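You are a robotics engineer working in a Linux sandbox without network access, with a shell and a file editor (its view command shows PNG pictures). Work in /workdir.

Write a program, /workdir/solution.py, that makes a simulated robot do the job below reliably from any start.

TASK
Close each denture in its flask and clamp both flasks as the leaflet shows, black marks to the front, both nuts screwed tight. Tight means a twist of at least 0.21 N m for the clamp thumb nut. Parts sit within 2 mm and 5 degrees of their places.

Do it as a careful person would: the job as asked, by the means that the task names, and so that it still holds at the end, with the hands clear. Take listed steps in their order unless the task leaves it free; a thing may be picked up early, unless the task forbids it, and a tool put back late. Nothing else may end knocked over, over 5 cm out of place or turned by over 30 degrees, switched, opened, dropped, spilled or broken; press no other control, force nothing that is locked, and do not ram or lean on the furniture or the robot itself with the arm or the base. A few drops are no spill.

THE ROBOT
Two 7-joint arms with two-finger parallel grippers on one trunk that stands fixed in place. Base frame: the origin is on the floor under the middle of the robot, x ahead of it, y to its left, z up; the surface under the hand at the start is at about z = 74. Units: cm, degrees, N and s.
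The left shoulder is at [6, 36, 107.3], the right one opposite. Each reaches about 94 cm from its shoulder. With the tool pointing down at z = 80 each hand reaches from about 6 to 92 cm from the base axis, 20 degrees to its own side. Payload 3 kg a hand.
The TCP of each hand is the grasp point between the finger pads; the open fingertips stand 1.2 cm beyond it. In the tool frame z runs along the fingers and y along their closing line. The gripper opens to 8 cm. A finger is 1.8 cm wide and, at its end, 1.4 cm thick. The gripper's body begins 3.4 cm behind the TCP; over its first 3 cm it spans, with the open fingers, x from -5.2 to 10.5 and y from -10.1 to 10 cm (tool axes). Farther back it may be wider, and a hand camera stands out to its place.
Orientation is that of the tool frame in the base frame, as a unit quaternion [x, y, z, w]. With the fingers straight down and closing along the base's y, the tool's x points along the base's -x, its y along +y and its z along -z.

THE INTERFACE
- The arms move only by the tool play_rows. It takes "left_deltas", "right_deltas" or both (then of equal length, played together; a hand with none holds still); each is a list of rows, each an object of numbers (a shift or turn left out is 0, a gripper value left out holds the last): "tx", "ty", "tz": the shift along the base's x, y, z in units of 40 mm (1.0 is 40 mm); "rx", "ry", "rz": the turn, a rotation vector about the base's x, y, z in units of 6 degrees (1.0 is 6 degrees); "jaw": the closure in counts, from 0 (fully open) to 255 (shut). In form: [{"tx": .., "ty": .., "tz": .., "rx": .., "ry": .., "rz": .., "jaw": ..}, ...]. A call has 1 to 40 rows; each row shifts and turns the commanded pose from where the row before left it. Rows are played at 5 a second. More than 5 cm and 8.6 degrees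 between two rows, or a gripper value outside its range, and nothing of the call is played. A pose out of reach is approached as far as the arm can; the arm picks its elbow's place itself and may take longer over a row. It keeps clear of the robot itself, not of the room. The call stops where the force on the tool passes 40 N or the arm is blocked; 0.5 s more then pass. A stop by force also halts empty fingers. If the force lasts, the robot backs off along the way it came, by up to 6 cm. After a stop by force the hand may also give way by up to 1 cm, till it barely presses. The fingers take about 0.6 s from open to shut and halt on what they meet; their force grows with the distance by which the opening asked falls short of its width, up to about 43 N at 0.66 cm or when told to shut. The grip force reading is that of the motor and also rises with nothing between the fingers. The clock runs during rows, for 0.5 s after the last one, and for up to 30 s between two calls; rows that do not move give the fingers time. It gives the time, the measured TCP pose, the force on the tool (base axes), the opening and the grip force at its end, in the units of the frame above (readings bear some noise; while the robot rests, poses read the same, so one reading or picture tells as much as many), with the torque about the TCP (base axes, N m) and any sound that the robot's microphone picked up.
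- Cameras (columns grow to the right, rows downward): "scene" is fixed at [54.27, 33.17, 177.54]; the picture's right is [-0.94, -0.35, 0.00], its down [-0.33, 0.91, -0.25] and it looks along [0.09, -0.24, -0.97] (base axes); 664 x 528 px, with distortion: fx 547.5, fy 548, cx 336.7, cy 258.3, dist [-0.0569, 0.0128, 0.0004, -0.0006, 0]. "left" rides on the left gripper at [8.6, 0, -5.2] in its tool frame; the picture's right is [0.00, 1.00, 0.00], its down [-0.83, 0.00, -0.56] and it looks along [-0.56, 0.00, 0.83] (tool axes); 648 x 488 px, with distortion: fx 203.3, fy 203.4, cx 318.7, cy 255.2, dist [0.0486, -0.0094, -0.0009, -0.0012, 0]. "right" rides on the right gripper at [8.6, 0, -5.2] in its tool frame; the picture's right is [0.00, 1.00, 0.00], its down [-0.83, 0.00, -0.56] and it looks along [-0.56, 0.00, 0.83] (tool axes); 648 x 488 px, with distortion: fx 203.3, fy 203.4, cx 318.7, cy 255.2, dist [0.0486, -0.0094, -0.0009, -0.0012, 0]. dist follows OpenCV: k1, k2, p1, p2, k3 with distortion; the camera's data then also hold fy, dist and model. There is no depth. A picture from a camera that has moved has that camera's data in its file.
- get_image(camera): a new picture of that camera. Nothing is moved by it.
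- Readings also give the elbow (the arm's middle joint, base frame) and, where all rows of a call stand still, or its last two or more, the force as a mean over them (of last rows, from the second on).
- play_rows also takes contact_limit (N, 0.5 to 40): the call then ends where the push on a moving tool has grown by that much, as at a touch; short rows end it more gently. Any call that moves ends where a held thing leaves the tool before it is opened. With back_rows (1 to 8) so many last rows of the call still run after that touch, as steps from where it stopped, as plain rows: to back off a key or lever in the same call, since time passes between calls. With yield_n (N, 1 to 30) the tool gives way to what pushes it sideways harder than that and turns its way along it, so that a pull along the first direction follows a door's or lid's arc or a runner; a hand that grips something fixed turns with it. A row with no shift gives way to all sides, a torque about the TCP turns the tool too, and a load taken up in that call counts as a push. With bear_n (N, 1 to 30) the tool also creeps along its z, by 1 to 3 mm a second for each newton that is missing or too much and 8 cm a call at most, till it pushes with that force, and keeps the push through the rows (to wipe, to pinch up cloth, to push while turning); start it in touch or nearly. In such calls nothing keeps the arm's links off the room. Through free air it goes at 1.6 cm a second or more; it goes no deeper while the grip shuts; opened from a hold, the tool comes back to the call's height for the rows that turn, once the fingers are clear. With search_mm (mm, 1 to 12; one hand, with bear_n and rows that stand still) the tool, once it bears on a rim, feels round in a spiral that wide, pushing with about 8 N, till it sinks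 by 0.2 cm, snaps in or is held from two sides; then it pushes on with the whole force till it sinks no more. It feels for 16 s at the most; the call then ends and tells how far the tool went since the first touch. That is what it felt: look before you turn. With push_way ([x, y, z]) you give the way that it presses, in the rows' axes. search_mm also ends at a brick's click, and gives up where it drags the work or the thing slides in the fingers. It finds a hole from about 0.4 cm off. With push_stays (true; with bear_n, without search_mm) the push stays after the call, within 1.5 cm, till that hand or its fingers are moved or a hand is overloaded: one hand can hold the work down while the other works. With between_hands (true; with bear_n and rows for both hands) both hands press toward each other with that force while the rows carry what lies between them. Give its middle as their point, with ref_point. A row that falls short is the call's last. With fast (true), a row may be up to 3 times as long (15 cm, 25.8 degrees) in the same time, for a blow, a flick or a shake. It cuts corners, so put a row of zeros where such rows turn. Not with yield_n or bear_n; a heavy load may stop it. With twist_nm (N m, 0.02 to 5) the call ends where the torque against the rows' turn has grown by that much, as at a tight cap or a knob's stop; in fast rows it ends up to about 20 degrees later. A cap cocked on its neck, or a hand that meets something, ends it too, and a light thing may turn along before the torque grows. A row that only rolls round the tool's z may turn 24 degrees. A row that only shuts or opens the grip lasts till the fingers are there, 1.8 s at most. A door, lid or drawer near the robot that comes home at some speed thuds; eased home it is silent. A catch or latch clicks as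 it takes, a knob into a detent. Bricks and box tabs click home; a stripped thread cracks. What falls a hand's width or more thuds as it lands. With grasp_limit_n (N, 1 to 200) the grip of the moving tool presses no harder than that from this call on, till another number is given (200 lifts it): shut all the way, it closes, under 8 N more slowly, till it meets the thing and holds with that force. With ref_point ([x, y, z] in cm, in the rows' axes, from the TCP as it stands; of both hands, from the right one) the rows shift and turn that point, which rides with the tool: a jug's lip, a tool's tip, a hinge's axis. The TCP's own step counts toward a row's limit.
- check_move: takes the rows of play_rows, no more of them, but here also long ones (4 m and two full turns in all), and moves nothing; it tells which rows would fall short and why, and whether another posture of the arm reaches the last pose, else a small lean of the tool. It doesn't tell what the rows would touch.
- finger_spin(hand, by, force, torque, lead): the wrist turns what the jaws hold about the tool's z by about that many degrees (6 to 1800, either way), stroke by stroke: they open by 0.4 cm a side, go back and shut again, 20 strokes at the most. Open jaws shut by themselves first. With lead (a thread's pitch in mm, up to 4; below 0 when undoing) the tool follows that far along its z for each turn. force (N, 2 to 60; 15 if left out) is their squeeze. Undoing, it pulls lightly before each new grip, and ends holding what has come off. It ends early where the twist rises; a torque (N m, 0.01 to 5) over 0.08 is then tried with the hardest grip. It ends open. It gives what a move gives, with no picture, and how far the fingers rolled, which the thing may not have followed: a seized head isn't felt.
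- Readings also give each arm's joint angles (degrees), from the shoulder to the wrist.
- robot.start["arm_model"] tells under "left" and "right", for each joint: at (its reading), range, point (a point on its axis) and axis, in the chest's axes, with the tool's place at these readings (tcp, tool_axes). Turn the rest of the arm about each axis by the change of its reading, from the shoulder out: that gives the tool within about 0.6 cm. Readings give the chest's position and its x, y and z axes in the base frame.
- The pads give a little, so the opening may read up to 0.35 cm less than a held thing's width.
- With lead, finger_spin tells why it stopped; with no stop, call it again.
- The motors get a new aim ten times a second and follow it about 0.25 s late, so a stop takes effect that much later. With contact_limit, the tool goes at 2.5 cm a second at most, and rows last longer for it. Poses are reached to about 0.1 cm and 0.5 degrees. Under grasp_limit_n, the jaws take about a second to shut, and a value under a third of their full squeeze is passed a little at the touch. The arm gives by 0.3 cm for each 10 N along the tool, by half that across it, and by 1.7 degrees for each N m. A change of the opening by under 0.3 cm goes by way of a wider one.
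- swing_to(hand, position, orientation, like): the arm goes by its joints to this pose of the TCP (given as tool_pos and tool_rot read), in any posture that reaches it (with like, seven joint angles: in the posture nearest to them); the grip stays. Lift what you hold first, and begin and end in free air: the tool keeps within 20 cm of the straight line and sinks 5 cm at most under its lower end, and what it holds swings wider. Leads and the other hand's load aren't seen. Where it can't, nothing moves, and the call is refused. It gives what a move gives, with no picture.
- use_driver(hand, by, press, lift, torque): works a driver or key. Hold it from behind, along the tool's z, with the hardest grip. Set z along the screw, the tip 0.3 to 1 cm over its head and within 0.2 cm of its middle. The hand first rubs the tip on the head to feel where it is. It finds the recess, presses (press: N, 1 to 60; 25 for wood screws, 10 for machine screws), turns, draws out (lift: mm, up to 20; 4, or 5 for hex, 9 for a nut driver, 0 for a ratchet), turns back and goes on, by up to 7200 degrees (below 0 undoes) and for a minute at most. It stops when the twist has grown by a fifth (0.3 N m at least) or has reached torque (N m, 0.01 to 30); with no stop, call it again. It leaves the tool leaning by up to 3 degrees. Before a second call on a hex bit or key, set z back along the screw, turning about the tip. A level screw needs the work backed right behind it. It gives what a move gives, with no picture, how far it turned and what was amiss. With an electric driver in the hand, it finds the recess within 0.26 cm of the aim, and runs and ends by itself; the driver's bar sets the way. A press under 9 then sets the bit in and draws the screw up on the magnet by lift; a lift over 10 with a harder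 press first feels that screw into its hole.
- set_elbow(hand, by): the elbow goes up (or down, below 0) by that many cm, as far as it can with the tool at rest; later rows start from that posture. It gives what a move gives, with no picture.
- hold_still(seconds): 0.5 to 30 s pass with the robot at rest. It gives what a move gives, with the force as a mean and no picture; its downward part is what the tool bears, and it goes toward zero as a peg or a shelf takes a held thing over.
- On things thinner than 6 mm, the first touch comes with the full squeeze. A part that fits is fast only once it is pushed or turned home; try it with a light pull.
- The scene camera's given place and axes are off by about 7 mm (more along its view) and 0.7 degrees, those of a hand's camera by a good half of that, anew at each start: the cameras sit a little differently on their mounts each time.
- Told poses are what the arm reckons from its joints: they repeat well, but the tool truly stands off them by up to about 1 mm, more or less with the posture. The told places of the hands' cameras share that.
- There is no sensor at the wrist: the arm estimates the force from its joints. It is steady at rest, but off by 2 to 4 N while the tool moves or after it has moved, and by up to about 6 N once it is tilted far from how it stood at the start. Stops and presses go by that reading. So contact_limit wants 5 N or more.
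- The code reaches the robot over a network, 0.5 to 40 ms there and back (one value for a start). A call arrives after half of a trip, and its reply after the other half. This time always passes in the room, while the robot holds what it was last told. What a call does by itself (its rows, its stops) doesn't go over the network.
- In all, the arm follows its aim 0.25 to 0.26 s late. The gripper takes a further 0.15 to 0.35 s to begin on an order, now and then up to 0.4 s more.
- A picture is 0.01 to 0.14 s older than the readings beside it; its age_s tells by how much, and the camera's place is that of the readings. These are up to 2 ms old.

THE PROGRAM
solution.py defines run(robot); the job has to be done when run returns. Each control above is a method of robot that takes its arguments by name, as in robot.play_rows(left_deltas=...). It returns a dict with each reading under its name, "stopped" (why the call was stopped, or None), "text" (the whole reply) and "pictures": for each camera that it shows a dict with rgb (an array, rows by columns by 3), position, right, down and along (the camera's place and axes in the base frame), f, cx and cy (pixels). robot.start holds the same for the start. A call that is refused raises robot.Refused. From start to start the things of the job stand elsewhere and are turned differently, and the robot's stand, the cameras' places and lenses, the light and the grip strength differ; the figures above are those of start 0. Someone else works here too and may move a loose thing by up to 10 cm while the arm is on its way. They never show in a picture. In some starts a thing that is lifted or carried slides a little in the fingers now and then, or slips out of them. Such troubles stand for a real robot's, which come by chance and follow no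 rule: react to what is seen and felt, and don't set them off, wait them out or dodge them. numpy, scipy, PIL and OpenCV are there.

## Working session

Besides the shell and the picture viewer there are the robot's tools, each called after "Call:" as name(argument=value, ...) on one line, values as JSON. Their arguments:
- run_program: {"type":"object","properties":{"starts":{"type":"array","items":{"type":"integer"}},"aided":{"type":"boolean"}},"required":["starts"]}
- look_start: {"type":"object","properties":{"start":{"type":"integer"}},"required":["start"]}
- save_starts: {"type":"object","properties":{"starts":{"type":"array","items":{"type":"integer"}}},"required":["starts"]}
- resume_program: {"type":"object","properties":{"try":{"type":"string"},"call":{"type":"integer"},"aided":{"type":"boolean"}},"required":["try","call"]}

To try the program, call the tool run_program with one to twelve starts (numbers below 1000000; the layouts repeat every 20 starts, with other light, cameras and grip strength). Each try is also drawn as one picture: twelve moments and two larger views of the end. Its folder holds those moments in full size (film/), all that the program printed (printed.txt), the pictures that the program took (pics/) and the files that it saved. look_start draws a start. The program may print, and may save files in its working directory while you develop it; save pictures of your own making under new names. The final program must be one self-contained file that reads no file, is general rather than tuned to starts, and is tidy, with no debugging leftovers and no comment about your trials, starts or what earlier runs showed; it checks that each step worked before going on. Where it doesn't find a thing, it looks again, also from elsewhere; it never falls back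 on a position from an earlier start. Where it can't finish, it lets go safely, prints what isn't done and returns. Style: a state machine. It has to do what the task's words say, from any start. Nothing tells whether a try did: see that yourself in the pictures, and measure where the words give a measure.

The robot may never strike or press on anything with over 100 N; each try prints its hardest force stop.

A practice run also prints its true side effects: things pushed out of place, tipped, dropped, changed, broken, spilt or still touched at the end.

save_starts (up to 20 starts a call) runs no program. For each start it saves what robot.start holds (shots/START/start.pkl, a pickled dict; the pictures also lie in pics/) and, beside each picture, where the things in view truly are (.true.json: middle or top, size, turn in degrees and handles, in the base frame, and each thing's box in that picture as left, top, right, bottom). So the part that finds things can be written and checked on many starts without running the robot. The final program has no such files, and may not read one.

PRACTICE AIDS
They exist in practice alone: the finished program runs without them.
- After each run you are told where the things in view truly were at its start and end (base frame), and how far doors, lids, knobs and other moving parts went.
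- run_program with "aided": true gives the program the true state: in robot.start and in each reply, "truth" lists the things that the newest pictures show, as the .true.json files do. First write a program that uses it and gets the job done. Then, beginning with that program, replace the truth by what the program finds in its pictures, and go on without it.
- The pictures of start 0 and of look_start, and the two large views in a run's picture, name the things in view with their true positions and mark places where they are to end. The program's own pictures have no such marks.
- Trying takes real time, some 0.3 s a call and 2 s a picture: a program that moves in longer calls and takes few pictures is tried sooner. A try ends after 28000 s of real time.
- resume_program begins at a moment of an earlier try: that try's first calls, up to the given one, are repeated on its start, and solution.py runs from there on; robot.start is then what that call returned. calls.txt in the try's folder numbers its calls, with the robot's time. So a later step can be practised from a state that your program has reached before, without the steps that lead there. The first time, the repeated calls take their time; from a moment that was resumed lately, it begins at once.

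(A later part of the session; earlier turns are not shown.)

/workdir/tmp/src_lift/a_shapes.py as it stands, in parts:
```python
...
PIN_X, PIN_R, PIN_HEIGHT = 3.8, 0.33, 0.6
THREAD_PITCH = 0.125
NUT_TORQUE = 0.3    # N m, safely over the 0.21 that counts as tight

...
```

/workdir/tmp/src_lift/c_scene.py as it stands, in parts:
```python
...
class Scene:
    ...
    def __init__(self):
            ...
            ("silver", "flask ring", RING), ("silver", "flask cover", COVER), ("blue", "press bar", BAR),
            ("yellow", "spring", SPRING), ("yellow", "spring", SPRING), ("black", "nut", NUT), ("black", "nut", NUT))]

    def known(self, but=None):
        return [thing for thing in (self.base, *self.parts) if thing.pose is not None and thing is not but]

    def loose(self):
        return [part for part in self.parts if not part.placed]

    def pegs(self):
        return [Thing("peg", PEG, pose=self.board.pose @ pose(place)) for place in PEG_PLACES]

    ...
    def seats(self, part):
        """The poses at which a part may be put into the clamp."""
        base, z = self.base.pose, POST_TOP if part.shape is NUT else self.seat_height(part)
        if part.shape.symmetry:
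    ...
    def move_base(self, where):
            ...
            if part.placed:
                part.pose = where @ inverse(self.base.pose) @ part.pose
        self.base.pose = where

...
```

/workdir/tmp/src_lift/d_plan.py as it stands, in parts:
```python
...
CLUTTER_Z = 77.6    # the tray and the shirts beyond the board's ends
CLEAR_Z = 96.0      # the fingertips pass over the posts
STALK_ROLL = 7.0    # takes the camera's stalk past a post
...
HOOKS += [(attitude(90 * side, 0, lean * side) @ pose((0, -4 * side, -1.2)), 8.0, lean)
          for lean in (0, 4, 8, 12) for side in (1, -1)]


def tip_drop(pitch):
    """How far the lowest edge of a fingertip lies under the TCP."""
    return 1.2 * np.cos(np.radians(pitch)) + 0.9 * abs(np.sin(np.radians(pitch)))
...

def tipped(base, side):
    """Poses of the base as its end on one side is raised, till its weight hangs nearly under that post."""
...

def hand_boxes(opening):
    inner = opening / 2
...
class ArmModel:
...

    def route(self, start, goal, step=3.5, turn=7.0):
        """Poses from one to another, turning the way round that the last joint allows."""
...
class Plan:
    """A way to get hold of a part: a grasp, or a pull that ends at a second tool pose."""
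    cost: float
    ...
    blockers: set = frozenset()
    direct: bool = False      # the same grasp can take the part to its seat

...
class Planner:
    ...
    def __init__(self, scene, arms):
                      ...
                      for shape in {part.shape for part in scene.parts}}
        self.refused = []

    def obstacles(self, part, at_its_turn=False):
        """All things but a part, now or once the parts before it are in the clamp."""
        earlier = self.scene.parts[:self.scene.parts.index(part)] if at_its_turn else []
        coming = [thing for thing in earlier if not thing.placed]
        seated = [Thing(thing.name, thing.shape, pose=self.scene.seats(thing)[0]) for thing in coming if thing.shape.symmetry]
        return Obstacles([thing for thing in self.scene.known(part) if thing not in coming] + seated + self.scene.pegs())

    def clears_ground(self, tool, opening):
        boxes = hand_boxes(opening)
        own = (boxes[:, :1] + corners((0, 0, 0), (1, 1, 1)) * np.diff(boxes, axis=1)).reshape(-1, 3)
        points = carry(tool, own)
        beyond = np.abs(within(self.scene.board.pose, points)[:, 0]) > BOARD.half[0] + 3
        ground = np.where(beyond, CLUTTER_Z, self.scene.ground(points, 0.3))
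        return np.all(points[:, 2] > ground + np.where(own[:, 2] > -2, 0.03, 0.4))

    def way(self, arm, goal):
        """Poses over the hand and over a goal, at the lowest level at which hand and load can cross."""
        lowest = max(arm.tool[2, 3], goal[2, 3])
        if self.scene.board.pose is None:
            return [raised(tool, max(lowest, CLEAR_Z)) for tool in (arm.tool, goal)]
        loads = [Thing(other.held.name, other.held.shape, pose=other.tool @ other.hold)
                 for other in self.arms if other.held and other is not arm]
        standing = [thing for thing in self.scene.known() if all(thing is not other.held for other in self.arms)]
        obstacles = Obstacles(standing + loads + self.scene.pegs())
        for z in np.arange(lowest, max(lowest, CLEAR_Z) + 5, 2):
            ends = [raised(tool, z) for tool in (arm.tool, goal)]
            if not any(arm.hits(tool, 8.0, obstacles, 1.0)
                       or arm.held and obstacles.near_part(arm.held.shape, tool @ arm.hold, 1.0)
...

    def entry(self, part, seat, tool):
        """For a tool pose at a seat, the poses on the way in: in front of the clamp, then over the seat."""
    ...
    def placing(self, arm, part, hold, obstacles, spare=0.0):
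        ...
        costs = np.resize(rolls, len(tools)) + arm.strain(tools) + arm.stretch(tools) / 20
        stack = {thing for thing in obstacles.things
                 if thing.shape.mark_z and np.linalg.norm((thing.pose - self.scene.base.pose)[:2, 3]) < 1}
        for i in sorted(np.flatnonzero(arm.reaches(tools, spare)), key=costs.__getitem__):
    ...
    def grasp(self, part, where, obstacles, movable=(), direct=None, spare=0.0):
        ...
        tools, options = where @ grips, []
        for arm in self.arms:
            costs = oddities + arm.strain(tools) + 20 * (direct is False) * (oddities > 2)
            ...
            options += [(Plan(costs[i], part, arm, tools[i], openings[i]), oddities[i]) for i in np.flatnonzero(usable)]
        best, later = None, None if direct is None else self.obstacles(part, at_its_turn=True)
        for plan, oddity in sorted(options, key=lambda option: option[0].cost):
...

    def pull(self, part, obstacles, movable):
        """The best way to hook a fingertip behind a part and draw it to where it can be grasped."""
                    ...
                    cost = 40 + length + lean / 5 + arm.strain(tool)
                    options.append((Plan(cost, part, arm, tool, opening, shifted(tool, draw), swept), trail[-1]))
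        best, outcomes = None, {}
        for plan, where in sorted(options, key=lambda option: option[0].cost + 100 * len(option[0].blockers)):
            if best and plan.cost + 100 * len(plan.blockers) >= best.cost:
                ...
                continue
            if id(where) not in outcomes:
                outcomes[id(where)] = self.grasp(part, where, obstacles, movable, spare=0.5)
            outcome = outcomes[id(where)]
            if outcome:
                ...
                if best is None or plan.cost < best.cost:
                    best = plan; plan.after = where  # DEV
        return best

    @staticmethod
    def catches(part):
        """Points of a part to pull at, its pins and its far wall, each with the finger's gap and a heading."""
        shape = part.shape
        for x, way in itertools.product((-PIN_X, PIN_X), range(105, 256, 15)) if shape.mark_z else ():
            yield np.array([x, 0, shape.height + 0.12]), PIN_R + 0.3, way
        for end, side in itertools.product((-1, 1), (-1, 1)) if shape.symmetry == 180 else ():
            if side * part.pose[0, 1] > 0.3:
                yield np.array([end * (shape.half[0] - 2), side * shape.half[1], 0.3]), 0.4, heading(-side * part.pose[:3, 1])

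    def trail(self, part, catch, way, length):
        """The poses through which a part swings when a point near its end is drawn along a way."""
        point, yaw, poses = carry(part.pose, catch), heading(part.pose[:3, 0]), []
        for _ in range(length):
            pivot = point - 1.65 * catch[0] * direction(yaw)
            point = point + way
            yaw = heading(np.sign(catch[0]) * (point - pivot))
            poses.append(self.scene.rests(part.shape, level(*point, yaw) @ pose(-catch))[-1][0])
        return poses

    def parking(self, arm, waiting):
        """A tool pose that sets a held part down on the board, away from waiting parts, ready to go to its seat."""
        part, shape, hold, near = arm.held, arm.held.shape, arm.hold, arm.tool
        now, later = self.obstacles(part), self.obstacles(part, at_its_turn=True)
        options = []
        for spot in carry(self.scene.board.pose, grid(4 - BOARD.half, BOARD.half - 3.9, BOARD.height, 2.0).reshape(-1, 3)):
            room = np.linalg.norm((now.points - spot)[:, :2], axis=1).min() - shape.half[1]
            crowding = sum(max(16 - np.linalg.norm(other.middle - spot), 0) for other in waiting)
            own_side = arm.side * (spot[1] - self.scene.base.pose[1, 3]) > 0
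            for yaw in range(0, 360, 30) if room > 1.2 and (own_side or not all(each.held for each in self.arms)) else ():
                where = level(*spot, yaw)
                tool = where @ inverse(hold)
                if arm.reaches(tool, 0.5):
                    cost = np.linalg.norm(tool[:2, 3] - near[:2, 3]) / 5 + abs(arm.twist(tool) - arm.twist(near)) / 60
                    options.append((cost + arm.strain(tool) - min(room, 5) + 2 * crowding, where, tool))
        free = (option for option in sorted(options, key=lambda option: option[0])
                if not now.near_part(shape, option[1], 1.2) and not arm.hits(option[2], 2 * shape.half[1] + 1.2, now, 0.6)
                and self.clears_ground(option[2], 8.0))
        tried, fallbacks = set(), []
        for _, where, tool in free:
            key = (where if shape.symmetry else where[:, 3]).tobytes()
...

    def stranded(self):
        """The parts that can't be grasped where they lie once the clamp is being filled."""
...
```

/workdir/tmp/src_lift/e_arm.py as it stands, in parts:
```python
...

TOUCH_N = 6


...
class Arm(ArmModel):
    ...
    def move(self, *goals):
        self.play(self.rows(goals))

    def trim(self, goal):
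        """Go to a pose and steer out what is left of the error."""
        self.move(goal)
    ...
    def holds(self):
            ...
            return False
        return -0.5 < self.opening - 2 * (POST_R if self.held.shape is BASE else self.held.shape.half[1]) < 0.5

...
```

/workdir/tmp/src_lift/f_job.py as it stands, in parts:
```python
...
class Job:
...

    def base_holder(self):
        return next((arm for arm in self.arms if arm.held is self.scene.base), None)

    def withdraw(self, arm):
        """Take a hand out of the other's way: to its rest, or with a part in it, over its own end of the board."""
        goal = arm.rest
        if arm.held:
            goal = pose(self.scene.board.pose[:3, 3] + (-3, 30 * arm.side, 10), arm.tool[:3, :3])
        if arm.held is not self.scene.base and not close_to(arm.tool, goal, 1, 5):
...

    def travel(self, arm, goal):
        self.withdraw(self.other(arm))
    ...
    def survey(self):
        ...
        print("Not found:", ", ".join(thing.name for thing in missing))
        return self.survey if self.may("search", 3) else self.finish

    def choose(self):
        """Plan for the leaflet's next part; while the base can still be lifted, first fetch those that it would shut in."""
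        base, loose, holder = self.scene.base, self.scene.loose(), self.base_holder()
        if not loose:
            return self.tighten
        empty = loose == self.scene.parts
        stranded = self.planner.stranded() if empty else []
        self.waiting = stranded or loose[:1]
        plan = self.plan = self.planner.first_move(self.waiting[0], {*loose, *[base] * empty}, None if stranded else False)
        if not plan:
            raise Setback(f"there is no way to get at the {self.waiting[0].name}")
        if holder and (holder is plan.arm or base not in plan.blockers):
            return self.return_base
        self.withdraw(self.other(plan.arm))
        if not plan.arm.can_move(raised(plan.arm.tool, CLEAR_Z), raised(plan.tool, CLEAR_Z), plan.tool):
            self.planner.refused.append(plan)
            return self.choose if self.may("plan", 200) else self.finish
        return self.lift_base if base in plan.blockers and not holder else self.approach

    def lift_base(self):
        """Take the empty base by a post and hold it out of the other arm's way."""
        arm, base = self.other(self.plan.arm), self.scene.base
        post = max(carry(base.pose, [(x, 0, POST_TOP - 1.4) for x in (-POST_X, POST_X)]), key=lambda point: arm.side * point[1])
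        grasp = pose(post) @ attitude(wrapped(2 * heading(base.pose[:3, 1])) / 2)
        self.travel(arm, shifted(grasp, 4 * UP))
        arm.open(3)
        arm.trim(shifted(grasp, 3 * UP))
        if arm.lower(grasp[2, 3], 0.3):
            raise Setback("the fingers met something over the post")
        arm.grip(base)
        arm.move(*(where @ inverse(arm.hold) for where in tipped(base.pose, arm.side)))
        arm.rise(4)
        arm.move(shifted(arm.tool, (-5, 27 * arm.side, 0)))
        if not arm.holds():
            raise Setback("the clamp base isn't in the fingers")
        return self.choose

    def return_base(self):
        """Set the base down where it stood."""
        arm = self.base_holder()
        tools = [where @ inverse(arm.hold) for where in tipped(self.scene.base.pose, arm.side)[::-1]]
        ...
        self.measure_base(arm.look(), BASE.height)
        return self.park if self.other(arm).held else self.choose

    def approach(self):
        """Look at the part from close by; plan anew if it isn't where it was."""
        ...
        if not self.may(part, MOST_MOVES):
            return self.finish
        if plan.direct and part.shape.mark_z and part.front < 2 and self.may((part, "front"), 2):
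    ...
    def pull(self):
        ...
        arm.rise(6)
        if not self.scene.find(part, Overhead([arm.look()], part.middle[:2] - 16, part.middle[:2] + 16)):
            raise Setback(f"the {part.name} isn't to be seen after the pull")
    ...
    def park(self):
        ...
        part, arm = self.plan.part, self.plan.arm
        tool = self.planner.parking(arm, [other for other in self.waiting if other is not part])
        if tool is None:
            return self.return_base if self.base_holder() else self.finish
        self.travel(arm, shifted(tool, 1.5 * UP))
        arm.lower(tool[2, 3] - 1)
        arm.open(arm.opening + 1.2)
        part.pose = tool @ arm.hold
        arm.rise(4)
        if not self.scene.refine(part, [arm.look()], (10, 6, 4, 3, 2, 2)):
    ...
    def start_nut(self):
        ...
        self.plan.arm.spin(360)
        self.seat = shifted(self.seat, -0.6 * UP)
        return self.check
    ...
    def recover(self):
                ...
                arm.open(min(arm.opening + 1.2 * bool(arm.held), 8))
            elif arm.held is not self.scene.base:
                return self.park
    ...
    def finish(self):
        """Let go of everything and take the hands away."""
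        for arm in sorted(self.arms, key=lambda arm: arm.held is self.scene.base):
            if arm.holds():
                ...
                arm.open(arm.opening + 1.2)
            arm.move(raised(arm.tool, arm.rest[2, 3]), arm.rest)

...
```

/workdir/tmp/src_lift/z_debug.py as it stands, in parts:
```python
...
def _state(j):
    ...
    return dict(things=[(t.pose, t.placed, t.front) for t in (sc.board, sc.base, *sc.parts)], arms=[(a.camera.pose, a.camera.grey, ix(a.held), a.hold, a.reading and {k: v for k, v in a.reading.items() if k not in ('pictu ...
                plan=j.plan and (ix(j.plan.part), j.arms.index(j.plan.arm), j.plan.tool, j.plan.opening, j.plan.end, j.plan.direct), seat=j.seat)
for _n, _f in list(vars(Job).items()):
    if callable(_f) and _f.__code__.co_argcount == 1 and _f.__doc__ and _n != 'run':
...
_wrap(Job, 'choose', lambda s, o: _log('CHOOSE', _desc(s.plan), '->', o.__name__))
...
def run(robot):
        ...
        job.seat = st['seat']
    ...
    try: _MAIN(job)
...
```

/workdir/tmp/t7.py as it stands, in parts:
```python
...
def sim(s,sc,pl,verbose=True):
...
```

```bash
cd /workdir && ./py -c "
from dev import *
R=Replay('028_start2')
for i in (560,561,562,565,566):
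    o=R.rec[i-1][2]; print(i,o['stopped'],[l for l in o['text'].split('\n') if not l.startswith(('time','chest','left_t','left_c','left_m','left_w','left_g','left_e','right_c','right_m','right_w','right_g')) and (i==566 or not l.startswith('left'))])
print([(round(r['tz'],2),round(r['rz'],2),round(r['ty'],2)) for r in R.rec[564][1]['right_deltas']])
j=R.job(564,'choose'); a=j.arms[1]; print(a.twist(a.tool),a.stretch(a.tool),a.stretch(raised(a.tool,104)))
R.show(570,575)
"
```

```text
560 stopped in row 9 (right hand): the force on the tool changed by as much as was asked; the commanded pose now lies on the row's line, as far along as the tool got ['right_tool_pos: [74.09, 4.68, 92.24]', 'right_tool_rot: [0.966, -0.257, 0.009, 0.002]', 'right_joint angles: [18.5, 61.3, 26.8, 48.5, -25.3, 73.9, -110.9]', 'right_elbow: [34.5, -22.59, 116.0]', "right joints allow a turn about the tool's z of: [240.0, -100.0]", "stopped in row 9 (right hand): the force on the tool changed by as much as was asked; the commanded pose now lies on the row's line, as far along as the tool got"]
561 None ['right_tool_pos: [74.02, 4.72, 92.11]', 'right_tool_rot: [0.26, 0.965, -0.007, 0.01]', 'right_joint angles: [31.5, 58.9, -0.6, 48.8, -0.9, 72.1, 61.7]', 'right_elbow: [32.69, -19.69, 116.59]', 'fingers rolled: 360.0', 'strokes: 3']
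562 None ['right_tool_pos: [74.01, 4.74, 94.93]', 'right_tool_rot: [0.26, 0.965, -0.007, 0.011]', 'right_joint angles: [31.6, 57.9, -0.7, 46.5, -0.9, 75.4, 61.6]', 'right_elbow: [32.6, -19.81, 117.1]', "right joints allow a turn about the tool's z of: [60.0, -280.0]"]
565 None ['right_tool_pos: [73.94, 4.68, 102.31]', 'right_tool_rot: [0.261, 0.965, -0.005, 0.012]', 'right_joint angles: [31.5, 62.6, -0.7, 27.1, -0.8, 89.8, 61.4]', 'right_elbow: [33.21, -19.4, 114.51]', 'right hand out of reach, approached as far as the arm can: row 3 (row 3: the arm is stretched; short by 1.8 cm and 0.0 degrees)', "right joints allow a turn about the tool's z of: [60.0, -270.0]"]
566 None ['left_joint angles: [-33.0, 20.6, 55.7, 107.2, -18.5, 59.7, 19.3]', 'left hand out of reach, approached as far as the arm can: row 10 (row 10: the arm would meet the other arm; short by 1.3 cm and 0.0 degrees)', 'right_tool_pos: [74.5, 3.16, 101.93]', 'right_tool_rot: [0.248, 0.969, 0.004, -0.01]', 'right_joint angles: [29.3, 62.8, 0.6, 27.1, 0.6, 90.5, 58.3]', 'right_elbow: [33.81, -20.31, 114.4]', "left joints allow a turn about the tool's z of: [160.0, -30.0]"]
[(0.76, 0.0, -0.0), (0.76, 0.0, 0.0), (0.76, 0.0, -0.0), (0.0, 0.33, -0.75), (-0.0, 0.34, -0.75), (-0.0, 0.34, -0.75), (0.0, 0.34, -0.75), (-0.0, 0.34, -0.75), (-0.0, 0.34, -0.75), (-0.0, 0.34, -0.75), (0.0, 0.34, -0.75), (0.0, 0.34, -0.75), (0.0, 0.34, -0.75), (-0.0, 0.34, -0.75), (-0.0, 0.34, -0.75), (0.0, 0.34, -0.75), (0.0, 0.34, -0.75), (-0.0, 0.34, -0.75), (0.0, 0.0, 0.0)]
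-106.31304454931308 70.80108045332065 72.34136256711597
570 play_rows
571 r 17 858.8 [74.52, 3.1, 102.38] [-29.    0.1   0.6] [24.3, -20.8, -9.9] [1.04, 0.92, 1.09] 4.86 
572 l 5 859.7 [64.9, 16.99, 104.16] [-10.7  -2.2  -2.6] [-23.6, 23.2, 8.0] [-1.93, -1.24, -2.15] 4.56 
573 l 4 860.4 [64.9, 16.99, 104.15] [-10.6  -2.2  -2.6] [-23.3, 23.0, 8.3] [-1.91, -1.22, -2.15] 4.56 
574 l 3 861.5 [64.9, 16.99, 104.15] [-10.6  -2.2  -2.6] [-23.4, 23.0, 8.5] [-1.9, -1.29, -2.19] 4.56 
575 get_image
```

```bash
cd /workdir; cat src/[a-y]_*.py > solution.py; cat >> solution.py <<'E'
np.set_printoptions(precision=2,suppress=True)
def run(robot):
    j=Job(robot)
    def base(a):
        t=[t for t in robot.get_image(camera=a.hand)['truth'] if t['name']=='flask clamp base'][0]; return level(*t['centre'][:2],BOARD_Z,t['yaw'])
    b=level(74,-1.5,BOARD_Z,-90)
    for a,yaw,err in ((j.arms[1],180,.25),(j.arms[0],0,0)):
        tool=b@level(0,0,0,yaw)@pose((-8.45,err,.8))@attitude(0,12)@pose((.9,-2.7*a.side,-1.2))
        j.travel(a,raised(tool,96)); a.open(4); a.move(shifted(tool,2*UP)); a.trim(tool); print(a.tool[:3,3],a.stretch(tool))
        for k in range(4):
            t=a.feel(direction(heading(b[:3,0])+yaw)*3,.3,35); c=base(a); print(t,a.tool[:3,3],a.reading[a.hand+'_contact_force'],a.opening,c[:2,3],heading(c[:3,0]))
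        a.move(shifted(a.tool,-.6*direction(heading(b[:3,0])+yaw))); b=base(a); a.rise(18)
E
```

```text
(no output)
```

Call:
run_program(starts=[2], aided=true)

```text
start 2: the program ran to its end; ended at 54 s after 34 calls; force stops 0; side effects: none; picture: runs/029_start2/film.png
truly, at the start (base frame, cm): brass flask bottom middle [59.9, 15.4, 76.1], turned 70.0 degrees; pink denture middle [73.5, 26.0, 75.6], turned -90.0 degrees; brass flask ring middle [58.8, 25.7, 76.2], turned 12.0 degrees; brass flask cover middle [86.7, 21.7, 75.5], turned 166.0 degrees; silver flask bottom middle [56.4, -14.8, 76.1], turned -110.0 degrees; red denture middle [74.0, -29.8, 75.6], turned 158.0 degrees; silver flask ring middle [57.7, -30.8, 76.2], turned 82.0 degrees; silver flask cover middle [67.1, -18.7, 75.6], turned 108.0 degrees; blue press bar middle [59.3, 0.2, 75.3], turned 146.0 degrees; yellow clamp spring middle [78.8, -12.5, 75.9], turned -109.0 degrees; yellow clamp spring middle [85.0, -1.3, 75.9], turned -157.0 degrees; clamp thumb nut middle [82.0, -16.5, 75.6], turned -90.0 degrees; clamp thumb nut middle [82.8, -24.8, 75.6], turned 126.0 degrees; flask clamp base middle [74.0, -1.5, 83.0], turned -90.0 degrees; grey parts board middle [71.0, -1.5, 75.0], turned -90.0 degrees
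truly, at the end (base frame, cm): brass flask bottom middle [59.9, 15.4, 76.1], turned 70.0 degrees; pink denture middle [73.5, 26.0, 75.6], turned -90.0 degrees; brass flask ring middle [58.8, 25.7, 76.2], turned 12.0 degrees; brass flask cover middle [86.7, 21.7, 75.5], turned 167.0 degrees; silver flask bottom middle [56.4, -14.8, 76.1], turned -110.0 degrees; red denture middle [74.0, -29.8, 75.6], turned 158.0 degrees; silver flask ring middle [57.7, -30.8, 76.2], turned 82.0 degrees; silver flask cover middle [67.1, -18.7, 75.6], turned 108.0 degrees; blue press bar middle [59.3, 0.2, 75.3], turned 146.0 degrees; yellow clamp spring middle [78.8, -12.5, 75.9], turned -109.0 degrees; yellow clamp spring middle [85.0, -1.3, 75.9], turned -157.0 degrees; clamp thumb nut middle [82.0, -16.5, 75.6], turned -90.0 degrees; clamp thumb nut middle [82.8, -24.8, 75.6], turned 126.0 degrees; flask clamp base middle [73.6, -1.6, 83.0], turned -91.0 degrees; grey parts board middle [71.0, -1.5, 75.0], turned -90.0 degrees; teal t-shirt middle [68.6, -55.0, 78.5], its own corners (two of the hem, then the upper outer ends) [[73.0, -41.4, 74.6], [70.4, -55.0, 74.5], [60.9, -46.4, 74.7], [76.5, -48.0, 74.5]], the middle of its top edge [67.7, -69.0, 75.3], 13% lying open
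[ 71.04 -11.05  76.75] 60.633954958420496
False [71.27 -9.03 76.55] [-0.7, -15.4, 0.9] 4.01 [74.  0.] -91.0
False [71.22 -5.94 76.52] [0.3, -14.1, -0.4] 4.01 [74.   3.1] -92.0
False [71.25 -2.92 76.51] [1.0, -12.3, -1.6] 4.01 [74.   6.1] -92.0
False [71.25 -0.08 76.55] [-1.6, -14.9, 1.3] 3.98 [74.  9.] -92.0
[71.66 18.65 76.65] 59.39898936465611
False [71.62 16.63 76.53] [1.1, 14.4, 0.7] 4.01 [74.   7.4] -91.0
False [71.57 13.57 76.51] [0.0, 15.3, 2.0] 3.98 [73.9  4.4] -91.0
False [71.49 10.67 76.48] [1.2, 13.2, 0.3] 4.01 [73.7  1.5] -91.0
False [71.41  7.59 76.46] [-2.3, 17.2, 5.7] 4.01 [73.6 -1.6] -91.0
```

```bash
cd /workdir && cat > tmp/a.py <<'E'
from tmp.ed import ed
ed('d',
"""          for lean in (0, 4, 8, 12) for side in (1, -1)]
""","""          for lean in (0, 4, 8, 12) for side in (1, -1)]
# The same for one finger that pushes the base's end, with the hand leaning back from the post.
PUSH_OPENING = 4.0
PUSHERS = [attitude(0, 11) @ pose((0.9, side * (PUSH_OPENING / 2 + 0.7), -1.2)) for side in (1, -1)]
""",
"CLEAR_Z = 96.0 ","CARRY_Z = 81.0      # a held part passes over the others\nCLEAR_Z = 96.0 ",
("def tipped(","def hand_boxes"),"",
'''    def route(self, start''','''    def reachable(self, tool):
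        """A pose, drawn toward the shoulder if the arm is too short for it."""
        return shifted(tool, max(self.stretch(tool) - WRIST_REACH, 0) * 1.2 * unit((self.shoulder - tool[:3, 3]) * [1, 1, 0]))

    def route(self, start''',
'''    """A way to get hold of a part: a grasp, or a pull that ends at a second tool pose."""''','''    """A way to move a thing: a grasp, or a stroke of a fingertip that ends at a second tool pose."""''',
("        self.refused = []\n","    def clears_ground"),'''        self.refused = []
        self.lane = []      # poses between which the base is to slide

    def obstacles(self, part):
        return Obstacles(self.scene.known(part) + self.scene.pegs())

    def obstacles_at_turn(self, part):
        """All things but a part, once the base is in its place and the parts before that one are on it."""
        scene = self.scene
        earlier = scene.parts[:scene.parts.index(part)]
        clamp = [Thing(thing.name, thing.shape, pose=shifted(thing.pose, -scene.aside)) for thing in scene.clamp()]
        clamp += [Thing(thing.name, thing.shape, pose=scene.seats(thing)[0])
                  for thing in earlier if thing.shape.symmetry and not thing.placed]
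        return Obstacles(clamp + [thing for thing in scene.loose() if thing not in (*earlier, part)] + scene.pegs())

''',
("    def way(self","    def entry"),'''    def way(self, arm, goal):
        """Poses over the hand and over a goal, at the lowest level at which hand and load can cross."""
        obstacles = None if self.scene.board.pose is None else self.obstacles(arm.held)
        for z in np.arange(CARRY_Z if obstacles else CLEAR_Z, CLEAR_Z + 5, 1.5):
            ends = [arm.reachable(raised(tool, max(z, tool[2, 3]))) for tool in (arm.tool, goal)]
            if not obstacles or not any(arm.hits(tool, arm.opening, obstacles, 1.0)
                                        or arm.held and obstacles.near_part(arm.held.shape, tool @ arm.hold, 1.0)
                                        for tool in arm.route(*ends, step=1.5, turn=5)):
                break
        return ends

''',
"""        stack = {thing for thing in obstacles.things
                 if thing.shape.mark_z and np.linalg.norm((thing.pose - self.scene.base.pose)[:2, 3]) < 1}""",
"""        stack = {thing for thing in obstacles.things
                 if thing.shape.mark_z and np.linalg.norm((thing.pose - self.scene.home)[:2, 3]) < 1}""",
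"else self.obstacles(part, at_its_turn=True)","else self.obstacles_at_turn(part)",
"now, later = self.obstacles(part), self.obstacles(part, at_its_turn=True)","now, later = self.obstacles(part), self.obstacles_at_turn(part)",
"""            own_side = arm.side * (spot[1] - self.scene.base.pose[1, 3]) > 0
            for yaw in range(0, 360, 30) if room > 1.2 and (own_side or not all(each.held for each in self.arms)) else ():""",
"""            for yaw in range(0, 360, 30) if room > 1.2 else ():""",
"                and self.clears_ground(option[2], 8.0))","                and self.clears_ground(option[2], 8.0) and not self.in_lane(shape, option[1], self.lane, 4))",
("    def stranded(self",None),'''    @staticmethod
    def in_lane(shape, where, lane, run_up):
        """Whether a part lies where the base slides between some poses, or within a run-up of that."""
        if not lane:
            return False
        along, across, _ = within(lane[0], carry(where, shape.outline[:, :3])).T
        stops = [within(lane[0], stop[:3, 3])[0] for stop in lane]
        beyond = np.maximum(min(stops) - along, along - max(stops)) - BASE.half[0]
        return np.any((beyond < run_up) & (np.abs(across) < BASE.half[1] + 0.2 * run_up))

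    def slides(self, lengths):
        """Plans to push the base along itself by one of some lengths, the best first."""
        base, plans = self.scene.base, []
        clamp, around = Obstacles(self.scene.clamp()), Obstacles(self.scene.loose() + self.scene.pegs())
        for length, arm, pusher in itertools.product(lengths, self.arms, PUSHERS):
            ahead = base.pose @ level(0, 0, 0, 180 * (length < 0))
            tool, touch, end = (ahead @ pose((x - BASE.half[0], 0, 1)) @ pusher for x in (-0.5, 0, abs(length) + 0.5))
            plan = Plan(abs(length) + arm.strain(end), base, arm, tool, PUSH_OPENING, end)
            if arm.reaches(tool) and arm.reaches(end) and not arm.hits(touch, PUSH_OPENING, clamp, 0.2):
                lane = base.pose, base.pose @ pose((length, 0, 0))
                plan.blockers = {thing for thing in around.things if self.in_lane(thing.shape, thing.pose, lane, 1.5)}
                plan.blockers |= arm.hits(tool, PUSH_OPENING, around, 0.3)
                plan.cost += 8 * len(plan.blockers)
                plans += [plan] * (not plan.among(self.refused))
        return sorted(plans, key=lambda plan: plan.cost)

    def clearances(self, plan):
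        """The least lengths, one each way, by which the base must slide to be out of a plan's way."""
        clamp, along = Obstacles(self.scene.clamp()), self.scene.base.pose[:3, 0]
        tools = [plan.tool] if plan.end is None else np.linspace(plan.tool, plan.end, 3)

        def in_way(length):
            return (any(plan.arm.hits(shifted(tool, -length * along), plan.opening, clamp, 1.2) for tool in tools)
                    or any(clamp.near_part(plan.part.shape, shifted(where, -length * along), 0.6) for where in plan.trail))
        steps = np.arange(2.0, 24)
        return [length for way in (steps, -steps) for length in itertools.islice(itertools.filterfalse(in_way, way), 1)]

    def stranded(self, parts):
        """Those of some parts that can't be grasped where they lie once the clamp is being filled."""
        return [part for part in parts if not self.grasp(part, part.pose, self.obstacles_at_turn(part), self.scene.loose())]

    def first_move(self, part, movable, direct=None):
        """The plan to begin with to get at a part: its own, or that for a thing in its way."""
        movable, obstacles = movable - {part}, self.obstacles(part)
        while True:
            plan = self.grasp(part, part.pose, obstacles, movable, direct) or self.pull(part, obstacles, movable)
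            if not plan or not plan.blockers:
                return plan
            blockers = [other for other in self.scene.loose() if other in plan.blockers][:1]
            first = self.first_move(blockers[0], movable) if blockers else self.first_slide(self.clearances(plan))
            if first:
                return first
            movable = movable - set(blockers or self.scene.clamp())

    def first_slide(self, lengths):
        """The plan to begin with to slide the base: the push, or that for a part in its lane."""
        loose = self.scene.loose()
        for plan in self.slides(lengths):
            moves = [self.first_move(part, set(loose)) for part in loose if part in plan.blockers]
            if plan.blockers <= set(loose) and all(moves):
                self.lane = [self.scene.base.pose, self.scene.home, shifted(self.scene.base.pose, (plan.end - plan.tool)[:3, 3])]
                return moves[0] if moves else plan
        return None
''',
"    direct: bool = False ","    trail: list = ()          # the poses through which a pulled part swings\n    direct: bool = False ",
"options.append((Plan(cost, part, arm, tool, opening, shifted(tool, draw), swept), trail[-1]))","options.append(Plan(cost, part, arm, tool, opening, shifted(tool, draw), swept, trail))",
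"for plan, where in sorted(options, key=lambda option: option[0].cost + 100 * len(option[0].blockers)):","for plan in sorted(options, key=lambda option: option.cost + 100 * len(option.blockers)):",
"""            if id(where) not in outcomes:
                outcomes[id(where)] = self.grasp(part, where, obstacles, movable, spare=0.5)
            outcome = outcomes[id(where)]""","""            if id(plan.trail) not in outcomes:
                outcomes[id(plan.trail)] = self.grasp(part, plan.trail[-1], obstacles, movable, spare=0.5)
            outcome = outcomes[id(plan.trail)]""",
"; plan.after = where  # DEV","")
ed('c',
"""("black", "nut", NUT), ("black", "nut", NUT))]
""","""("black", "nut", NUT), ("black", "nut", NUT))]
        self.aside = np.zeros(3)    # how far the base has been pushed from its place

    @property
    def home(self):
        return shifted(self.base.pose, -self.aside)

    def clamp(self):
        return [self.base] + [part for part in self.parts if part.placed]
""","base, z = self.base.pose, POST_TOP if part.shape is NUT","base, z = self.home, POST_TOP - THREAD_START if part.shape is NUT")
ed('a',"THREAD_PITCH = 0.125\n","THREAD_PITCH, THREAD_START = 0.125, 0.47\n")
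ed('e',"""        self.play(self.rows(goals))
""","""        self.play(self.rows(goals))
        if not close_to(self.tool, goals[-1], 1, 5):
            raise Setback(f"the {self.hand} arm didn't get there")
""","self.opening - 2 * (POST_R if self.held.shape is BASE else self.held.shape.half[1])","self.opening - 2 * self.held.shape.half[1]")
ed('f',("    def base_holder","    def travel"),'''    def withdraw(self, arm):
        if not close_to(arm.tool, arm.rest, 1, 5):
            arm.move(*self.planner.way(arm, arm.rest))

''',
("    def choose","    def approach"),'''    def choose(self):
        """Plan for the leaflet's next part; while the base is still light, first fetch those that it shuts in."""
        scene, planner, loose = self.scene, self.planner, self.scene.loose()
        if not loose:
            return self.tighten
        stranded = planner.stranded(loose if loose == scene.parts else loose[:1])
        self.waiting = stranded or loose[:1]
        planner.lane = [scene.base.pose, scene.home] if scene.aside.any() else []
        if stranded:
            plan = planner.first_move(stranded[0], {*loose, *scene.clamp()})
        elif scene.aside.any():
            plan = planner.first_slide([-scene.aside @ scene.base.pose[:3, 0]])
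        else:
            plan = planner.first_move(loose[0], set(loose), direct=False)
        if not plan:
            raise Setback(f"there is no way to get at the {self.waiting[0].name}")
        self.plan = plan
        self.withdraw(self.other(plan.arm))
        if not plan.arm.can_move(*planner.way(plan.arm, plan.tool), plan.tool):
            planner.refused.append(plan)
            return self.choose if self.may("plan", 200) else self.finish
        return self.slide_base if plan.part is scene.base else self.approach

    def slide_base(self):
        """Push the base along the board with a fingertip: out of the way, or back to its place."""
        scene, arm = self.scene, self.plan.arm
        if not self.may(scene.base, MOST_MOVES):
            return self.finish
        home, stroke = scene.home, (self.plan.end - self.plan.tool)[:3, 3]
        self.travel(arm, shifted(self.plan.tool, 4.5 * UP))
        arm.open(self.plan.opening)
        self.stroke()
        scene.move_base(shifted(scene.base.pose, (arm.tool - self.plan.tool)[:3, 3]))
        arm.move(shifted(arm.tool, 3 * UP), shifted(arm.tool, 10 * UP - 2 * unit(stroke)))
        sure = scene.measure_base([arm.look()], BASE.height)
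        scene.aside = (scene.base.pose - home)[:3, 3] * (abs(within(scene.base.pose, home[:3, 3])[0]) > 1.5)
        if sure < SURE:
            raise Setback("the clamp base isn't where it was pushed to")
        return self.choose

''',
("    def pull(self","        if not self.scene.find("),'''    def stroke(self):
        """Move a fingertip along the planned line, and ease it off what it has moved."""
        arm, shift = self.plan.arm, (self.plan.end - self.plan.tool)[:3, 3]
        self.reach_down()
        if arm.feel(shift, 0.3, STROKE_N):
            self.planner.refused.append(self.plan)
        arm.play([row(-0.8 * unit(shift))])

    def pull(self):
        """Hook a fingertip behind the part and draw it nearer."""
        part, arm = self.plan.part, self.plan.arm
        self.stroke()
        arm.rise(6)
''',
"return self.return_base if self.base_holder() else self.finish","return self.finish",
("            elif arm.held is not self.scene.base:","        return self.survey\n"),"""            else:
                return self.park
""","for arm in sorted(self.arms, key=lambda arm: arm.held is self.scene.base):","for arm in self.arms:",
"            arm.move(raised(arm.tool, arm.rest[2, 3]), arm.rest)","            self.withdraw(arm)",
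"self.seat = shifted(self.seat, -0.6 * UP)","self.seat = shifted(self.seat, -THREAD_PITCH * UP)")
ed('e',"TOUCH_N = 6\n","TOUCH_N, STROKE_N = 6, 32\n")
ed('z',"'lift_base', 'return_base', ","'slide_base', ","and _n != 'run'","and _n not in ('run', 'stroke')","seat=j.seat)","seat=j.seat, aside=sc.aside)","        job.seat = st['seat']\n","        job.seat = st['seat']; sc.aside = st.get('aside', sc.aside)\n")
E
./py tmp/a.py; python3 - <<'E'
s=open('/workdir/tmp/t7.py').read()
i=s.index('def sim'); j=s.index("if __name__")
s=s[:i]+'''def sim(s,sc,pl,verbose=True):
    t0=time.time(); n=0; out=[]
    for it in range(40):
        todo=sc.loose()
        if not todo: break
        S=pl.stranded(todo if len(todo)==13 else todo[:1])
        target=(S or todo)[0]
        pl.lane=[sc.base.pose,sc.home] if sc.aside.any() else []
        g=pl.first_move(S[0],{*todo,*sc.clamp()}) if S else pl.first_slide([-sc.aside@sc.base.pose[:3,0]]) if sc.aside.any() else pl.first_move(todo[0],set(todo),False)
        if not g: out.append(f'STUCK {target.name} {target.middle}'); break
        p=g.part
        if p is sc.base:
            d=(g.end-g.tool)[:3,3]; d=d-unit(d)*1.1; h=sc.home; sc.move_base(shifted(sc.base.pose,d)); sc.aside=(sc.base.pose-h)[:3,3]; sc.aside=sc.aside*(np.linalg.norm(sc.aside)>1.5); out.append(f'SLIDE{d[1]:+.0f}'); continue
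        if g.end is not None:
            out.append(desc(g) if verbose else f'PULL{g.cost:.0f}'); p.pose=g.trail[-1]; continue
        a=g.arm; a.held=p; a.tool=g.tool; a.hold=squared(inverse(g.tool)@p.pose,p.shape)
        put=g.direct and pl.placing(a,p,a.hold,pl.obstacles(p))
        if put: p.pose=put[1]; p.placed=True; out.append('.')
        else:
            t=pl.parking(a,[x for x in (S or todo[:1]) if x is not p])
            if t is None: out.append('NOPARK '+desc(g)); break
            d=desc(g); p.pose=t@a.hold
            out.append(f'{d}->{p.middle[:2].round()}' if verbose else f'{p.name.split()[-1]}{g.cost:.0f}')
    print(s,f't{time.time()-t0:.0f}',('\\n  ' if verbose else ' ').join(out).replace('. ','.'),flush=True)
'''+s[j:]
open('/workdir/tmp/t7.py','w').write(s)
E
(timeout 550 ./py tmp/t7.py 20 30 > tmp/o1 2>&1 & timeout 550 ./py tmp/t7.py 30 40 > tmp/o2 2>&1; wait); cat tmp/o1 tmp/o2
```

```text
20 t19 PULL66 ..ring22 .cover26 .........nut21 .
21 t12 nut4 nut2 PULL64 .......cover24 ..spring36 .spring23 ...
22 t1 STUCK yellow spring [85. -1.3 75.9]
23 t0 STUCK blue press bar [85.5 12.9 75.3]
24 t2 STUCK brass flask cover [86.18 12.8  75.28]
25 t15 ...cover20 .bottom26 ......spring35 .nut39 .nut22 .
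26 t18 ring10 ....bottom20 .......nut33 .nut21 .
27 t3 STUCK silver flask cover [86.19  7.8  75.27]
28 t1 STUCK brass flask cover [87.39  3.  75.05]
29 t2 STUCK yellow spring [81.4 -2.2 75.9]
30 t1 spring11 STUCK yellow spring [89.7 -8.3 75.1]
31 t17 PULL74 bottom31 ....bottom22 ...cover35 ....nut24 .nut21 .
32 t8 STUCK brass flask bottom [85.6 -5.2 75.8]
33 t2 STUCK yellow spring [84.  0.1 75.9]
34 t0 STUCK yellow spring [87.5  3. 75.1]
35 t17 spring8 .denture20 .......bar29 ....nut20 .
36 t19 PULL56 .denture20 .ring27 .......spring26 ..nut33 .nut22 .
37 t14 ring2 PULL72 bottom13 spring10 .denture20 .......bar28 ..spring20 .nut23 ..
38 t1 STUCK yellow spring [84.1 -1.9 75.9]
39 t16 ......ring25 ..bar24 .spring38 ...nut20 .
```

```bash
cd /workdir && ./py -c "
from tmp.ed import ed
ed('d','(-0.5, 0, abs(length) + 0.5)','(-0.5, 0, abs(length) + 0.9)','not arm.hits(touch, PUSH','not arm.hits(shifted(touch, UP), PUSH')"; sed -i 's/unit(d)\*1.1/unit(d)*1.4/' tmp/t7.py
(timeout 550 ./py tmp/t7.py 22 30 > tmp/o1 2>&1 & timeout 550 ./py tmp/t7.py 30 39 > tmp/o2 2>&1; wait); cat tmp/o1 tmp/o2
```

```text
22 t7 SLIDE+15 spring8 denture0 SLIDE-15 ...cover27 ..........
23 t1 NOPARK silver cover[ 74 -11] 0-1  rp[0 0] [0.4 0.] 
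24 t2 ring0 NOPARK silver cover[74 -8] 0-1  rp[0 0] [0.4 0.] 
25 t15 ...cover20 .bottom26 ......spring35 .nut39 .nut22 .
26 t19 ring10 ....bottom20 .......nut33 .nut21 .
27 t28 bottom4 SLIDE-5 PULL66 SLIDE+5 ...cover20 ....cover52 .bar29 .spring23 ...nut21 .
28 t15 cover0 SLIDE-7 PULL65 cover4 spring0 spring0 SLIDE+18 nut4 SLIDE-11 .denture31 .....ring23 .......
29 t7 bottom0 SLIDE+11 spring5 STUCK yellow spring [82.8  5.7 75.9]
30 t6 spring11 bottom0 cover0 SLIDE+8 spring15 SLIDE-8 .............
31 t17 SLIDE+3 bottom23 SLIDE-3 ....bottom22 ...cover35 ....nut24 .nut21 .
32 t30 cover0 SLIDE+11 PULL54 bottom6 SLIDE-11 .denture34 .........spring21 .nut23 ..
33 t21 cover0 SLIDE+11 spring8 SLIDE-11 ....bottom33 ..ring20 ..bar28 ..spring37 .nut24 .nut22 .
34 t19 cover0 denture0 SLIDE-21 spring13 SLIDE+21 ....bottom29 ...cover39 .bar70 ...nut26 .nut22 .
35 t17 spring8 .denture20 .......bar29 ....nut20 .
36 t19 cover0 SLIDE-12 ring20 SLIDE+12 .denture20 ........spring26 ..nut33 .nut22 .
37 t3 denture0 ring2 cover0 SLIDE+14 bottom24 NOPARK silver cover[ 71 -17] 0-1  rp[0 0] [0.4 0.] 
38 t21 cover0 SLIDE+10 spring7 SLIDE-10 ....bottom20 ......spring24 .nut23 .nut21 .
```

```bash
cd /workdir && cat > tmp/a.py <<'E'
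from tmp.ed import ed
ed('d',("    def parking(","    @staticmethod\n    def in_lane"),'''    def free_spots(self, arm, waiting, margin):
        """Poses on the board at which the held part can be set down: near ones with room round them first."""
        shape, board, now = arm.held.shape, self.scene.board.pose, self.obstacles(arm.held)
        limit = BOARD.half - (max(shape.half[0] - 1, 2.2), 2.2)
        spots = carry(board, grid(-limit, limit + 0.1, BOARD.height, 1.6).reshape(-1, 3))
        room = np.linalg.norm(spots[:, None, :2] - now.points[:, :2], axis=2).min(axis=1) - shape.half[1]
        spots, room = spots[room > margin], room[room > margin]
        costs = np.linalg.norm(spots - arm.tool[:3, 3], axis=1) / 5 - np.minimum(room, 5)
        costs += sum(2 * np.maximum(16 - np.linalg.norm(other.middle - spots, axis=1), 0) for other in waiting)
        places = np.tile([level(0, 0, 0, yaw) for yaw in range(0, 360, 30)], (len(spots), 1, 1))
        places[:, :3, 3] = np.repeat(spots, 12, axis=0)
        tools = places @ inverse(arm.hold)
        costs = np.repeat(costs, 12) + arm.strain(tools) + np.abs(arm.twist(tools) - arm.twist(arm.tool)) / 60
        for i in sorted(np.flatnonzero(arm.reaches(tools, 0.5)), key=costs.__getitem__):
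            if not (self.in_lane(shape, places[i], self.lane, 4) or now.near_part(shape, places[i], margin)
                    or arm.hits(tools[i], 2 * shape.half[1] + 1.2, now, 0.5)) and self.clears_ground(tools[i], 8.0):
                yield places[i]

    def parking(self, arm, waiting):
        """Where to set the held part down: away from waiting parts and, if possible, ready to go to its seat."""
        part, later, fallbacks, tried = arm.held, self.obstacles_at_turn(arm.held), [], set()
        for where in itertools.chain(self.free_spots(arm, waiting, 1.2), self.free_spots(arm, waiting, 0.6)):
            key = (where if part.shape.symmetry else where[:, 3]).tobytes()
            if key not in tried:
                tried.add(key)
                if self.grasp(part, where, later, direct=True, spare=0.5):
                    return where
                if len(fallbacks) < 30 and (plan := self.grasp(part, where, later, self.scene.loose(), spare=0.3)):
                    fallbacks.append((plan.cost, where))
        return min(fallbacks, key=lambda fallback: fallback[0], default=(0, None))[1]

''')
ed('f',("        tool = self.planner.parking(","        self.travel(arm, shifted(tool, 1.5"),'''        where = self.planner.parking(arm, [other for other in self.waiting if other is not part])
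        if where is None:
            return self.finish
        tool = where @ inverse(arm.hold)
''',"part.pose = tool @ arm.hold\n        arm.rise(4)","part.pose = where\n        arm.rise(4)")
E
./py tmp/a.py; sed -i 's/p.pose=t@a.hold/p.pose=t/; s/for s in range(int(sys.argv\[1\]),int(sys.argv\[2\])): sim(s,\*mk(s),len(sys.argv)>3)/for s in eval(sys.argv[1]): sim(s,*mk(s),len(sys.argv)>2)/' tmp/t7.py
(timeout 550 ./py tmp/t7.py 23,24 v > tmp/o1 2>&1 & timeout 550 ./py tmp/t7.py 37,29 v > tmp/o2 2>&1; wait); cat tmp/o1 tmp/o2 | grep -v '^  \.$'
cat > tmp/a.py <<'E'
from tmp.t7 import *
sc,pl=mk(29); sim(29,sc,pl,False)
p=pl.stranded(sc.loose())[0]; g=pl.grasp(p,p.pose,pl.obstacles(p),{*sc.parts,sc.base}); print(desc(g),pl.clearances(g))
for q in pl.slides(pl.clearances(g)): print(desc(q))
print([(p.name,p.middle[:2].round()) for p in sc.known()])
E
./py tmp/a.py
```

```text
23 t26 silver cover[ 74 -11] 0-1  rp[0 0] [0.4 0.] ->[58.22.]
  SLIDE-11
  blue press bar[86 13] 24+1  rp[-4  0] [-5.8  1.2] ->[84.31.]
  SLIDE+11
  brass bottom[63 -7] 20+1  rp[0 0] [0.4 0.] ->[61.-7.]
  black nut[ 84 -12] 3-1  rp[  0 -12] [0.0.] ->[ 73.-15.]
  yellow spring[83 -3] 39-1  rp[ 0 45] [0.3 0.3] ->[ 77.-11.]
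  black nut[ 82 -18] 21-1  rp[0 0] [0.0.] ->[ 68.-14.]
24 t20 silver ring[ 65 -19] 0-1  rp[0 0] [-0.4  0.] ->[ 63.-18.]
  silver cover[74 -8] 0-1  rp[0 0] [0.4 0.] ->[63.-1.]
  SLIDE-17
  brass cover[86 13] 8+1  rp[ 0 30] [-0.4  0.] ->[84.38.]
  red denture[ 75 -21] 0-1  rp[0 0] [ 0.1 -0.] ->[ 74.-23.]
  SLIDE+17
  black nut[83 -4] 33-1  rp[ 0 38] [0.0.] ->[81.-9.]
  black nut[ 84 -18] 22-1  rp[  0 -12] [0.0.] ->[73.-7.]
37 t11 pink denture[76 24] 0+1  rp[0 0] [ 0.1 -0.] ->[74.28.]
  brass ring[78 14] 2+1  rp[0 0] [-1.6  0.] ->[63.28.]
  brass cover[66 14] 0+1  rp[0 0] [-0.4  0.] ->[65.13.]
  SLIDE+14
  brass bottom[84  3] 24-1  rp[ 4 45] [ 2.8 -0.] ->[ 58.-15.]
  silver cover[ 71 -17] 0-1  rp[0 0] [0.4 0.] ->[ 65.-22.]
  SLIDE-22
  yellow spring[89 11] 9+1  rp[ 0 30] [0.0.] ->[76.12.]
  SLIDE+8
  blue press bar[55 12] 28+1  rp[  0 -12] [4.4 0.] ->[58.17.]
  yellow spring[76 12] 20+1  rp[0 0] [0.0.] ->[68.13.]
  black nut[ 83 -14] 23-1  rp[  0 -12] [0.0.] ->[ 81.-16.]
29 t7 brass bottom[75 20] 0+1  rp[0 0] [-0.4  0.] ->[65.23.]
  SLIDE+11
  yellow spring[81 -2] 5-1  rp[  0 -12] [0.0.] ->[65.-1.]
  STUCK yellow spring [82.8  5.7 75.9]
29 t7 bottom0 SLIDE+11 spring5 STUCK yellow spring [82.8  5.7 75.9]
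yellow spring[83  6] 105+1  rp[  0 -12] [0. 0.] ['clamp base'] [np.float64(-9.0)]
[('clamp base', array([74., 14.])), ('brass flask bottom', array([65., 23.])), ('pink denture', array([74., 31.])), ('brass flask ring', array([90., 31.])), ('brass flask cover', array([57., 32.])), ('silver flask bottom', array([ 65., -13.])), ('red denture', array([ 74., -24.])), ('silver flask ring', array([ 55., -20.])), ('silver flask cover', array([ 74., -13.])), ('blue press bar', array([59., 11.])), ('yellow spring', array([65., -1.])), ('yellow spring', array([83.,  6.])), ('black nut', array([ 82., -12.])), ('black nut', array([ 82., -18.]))]
```

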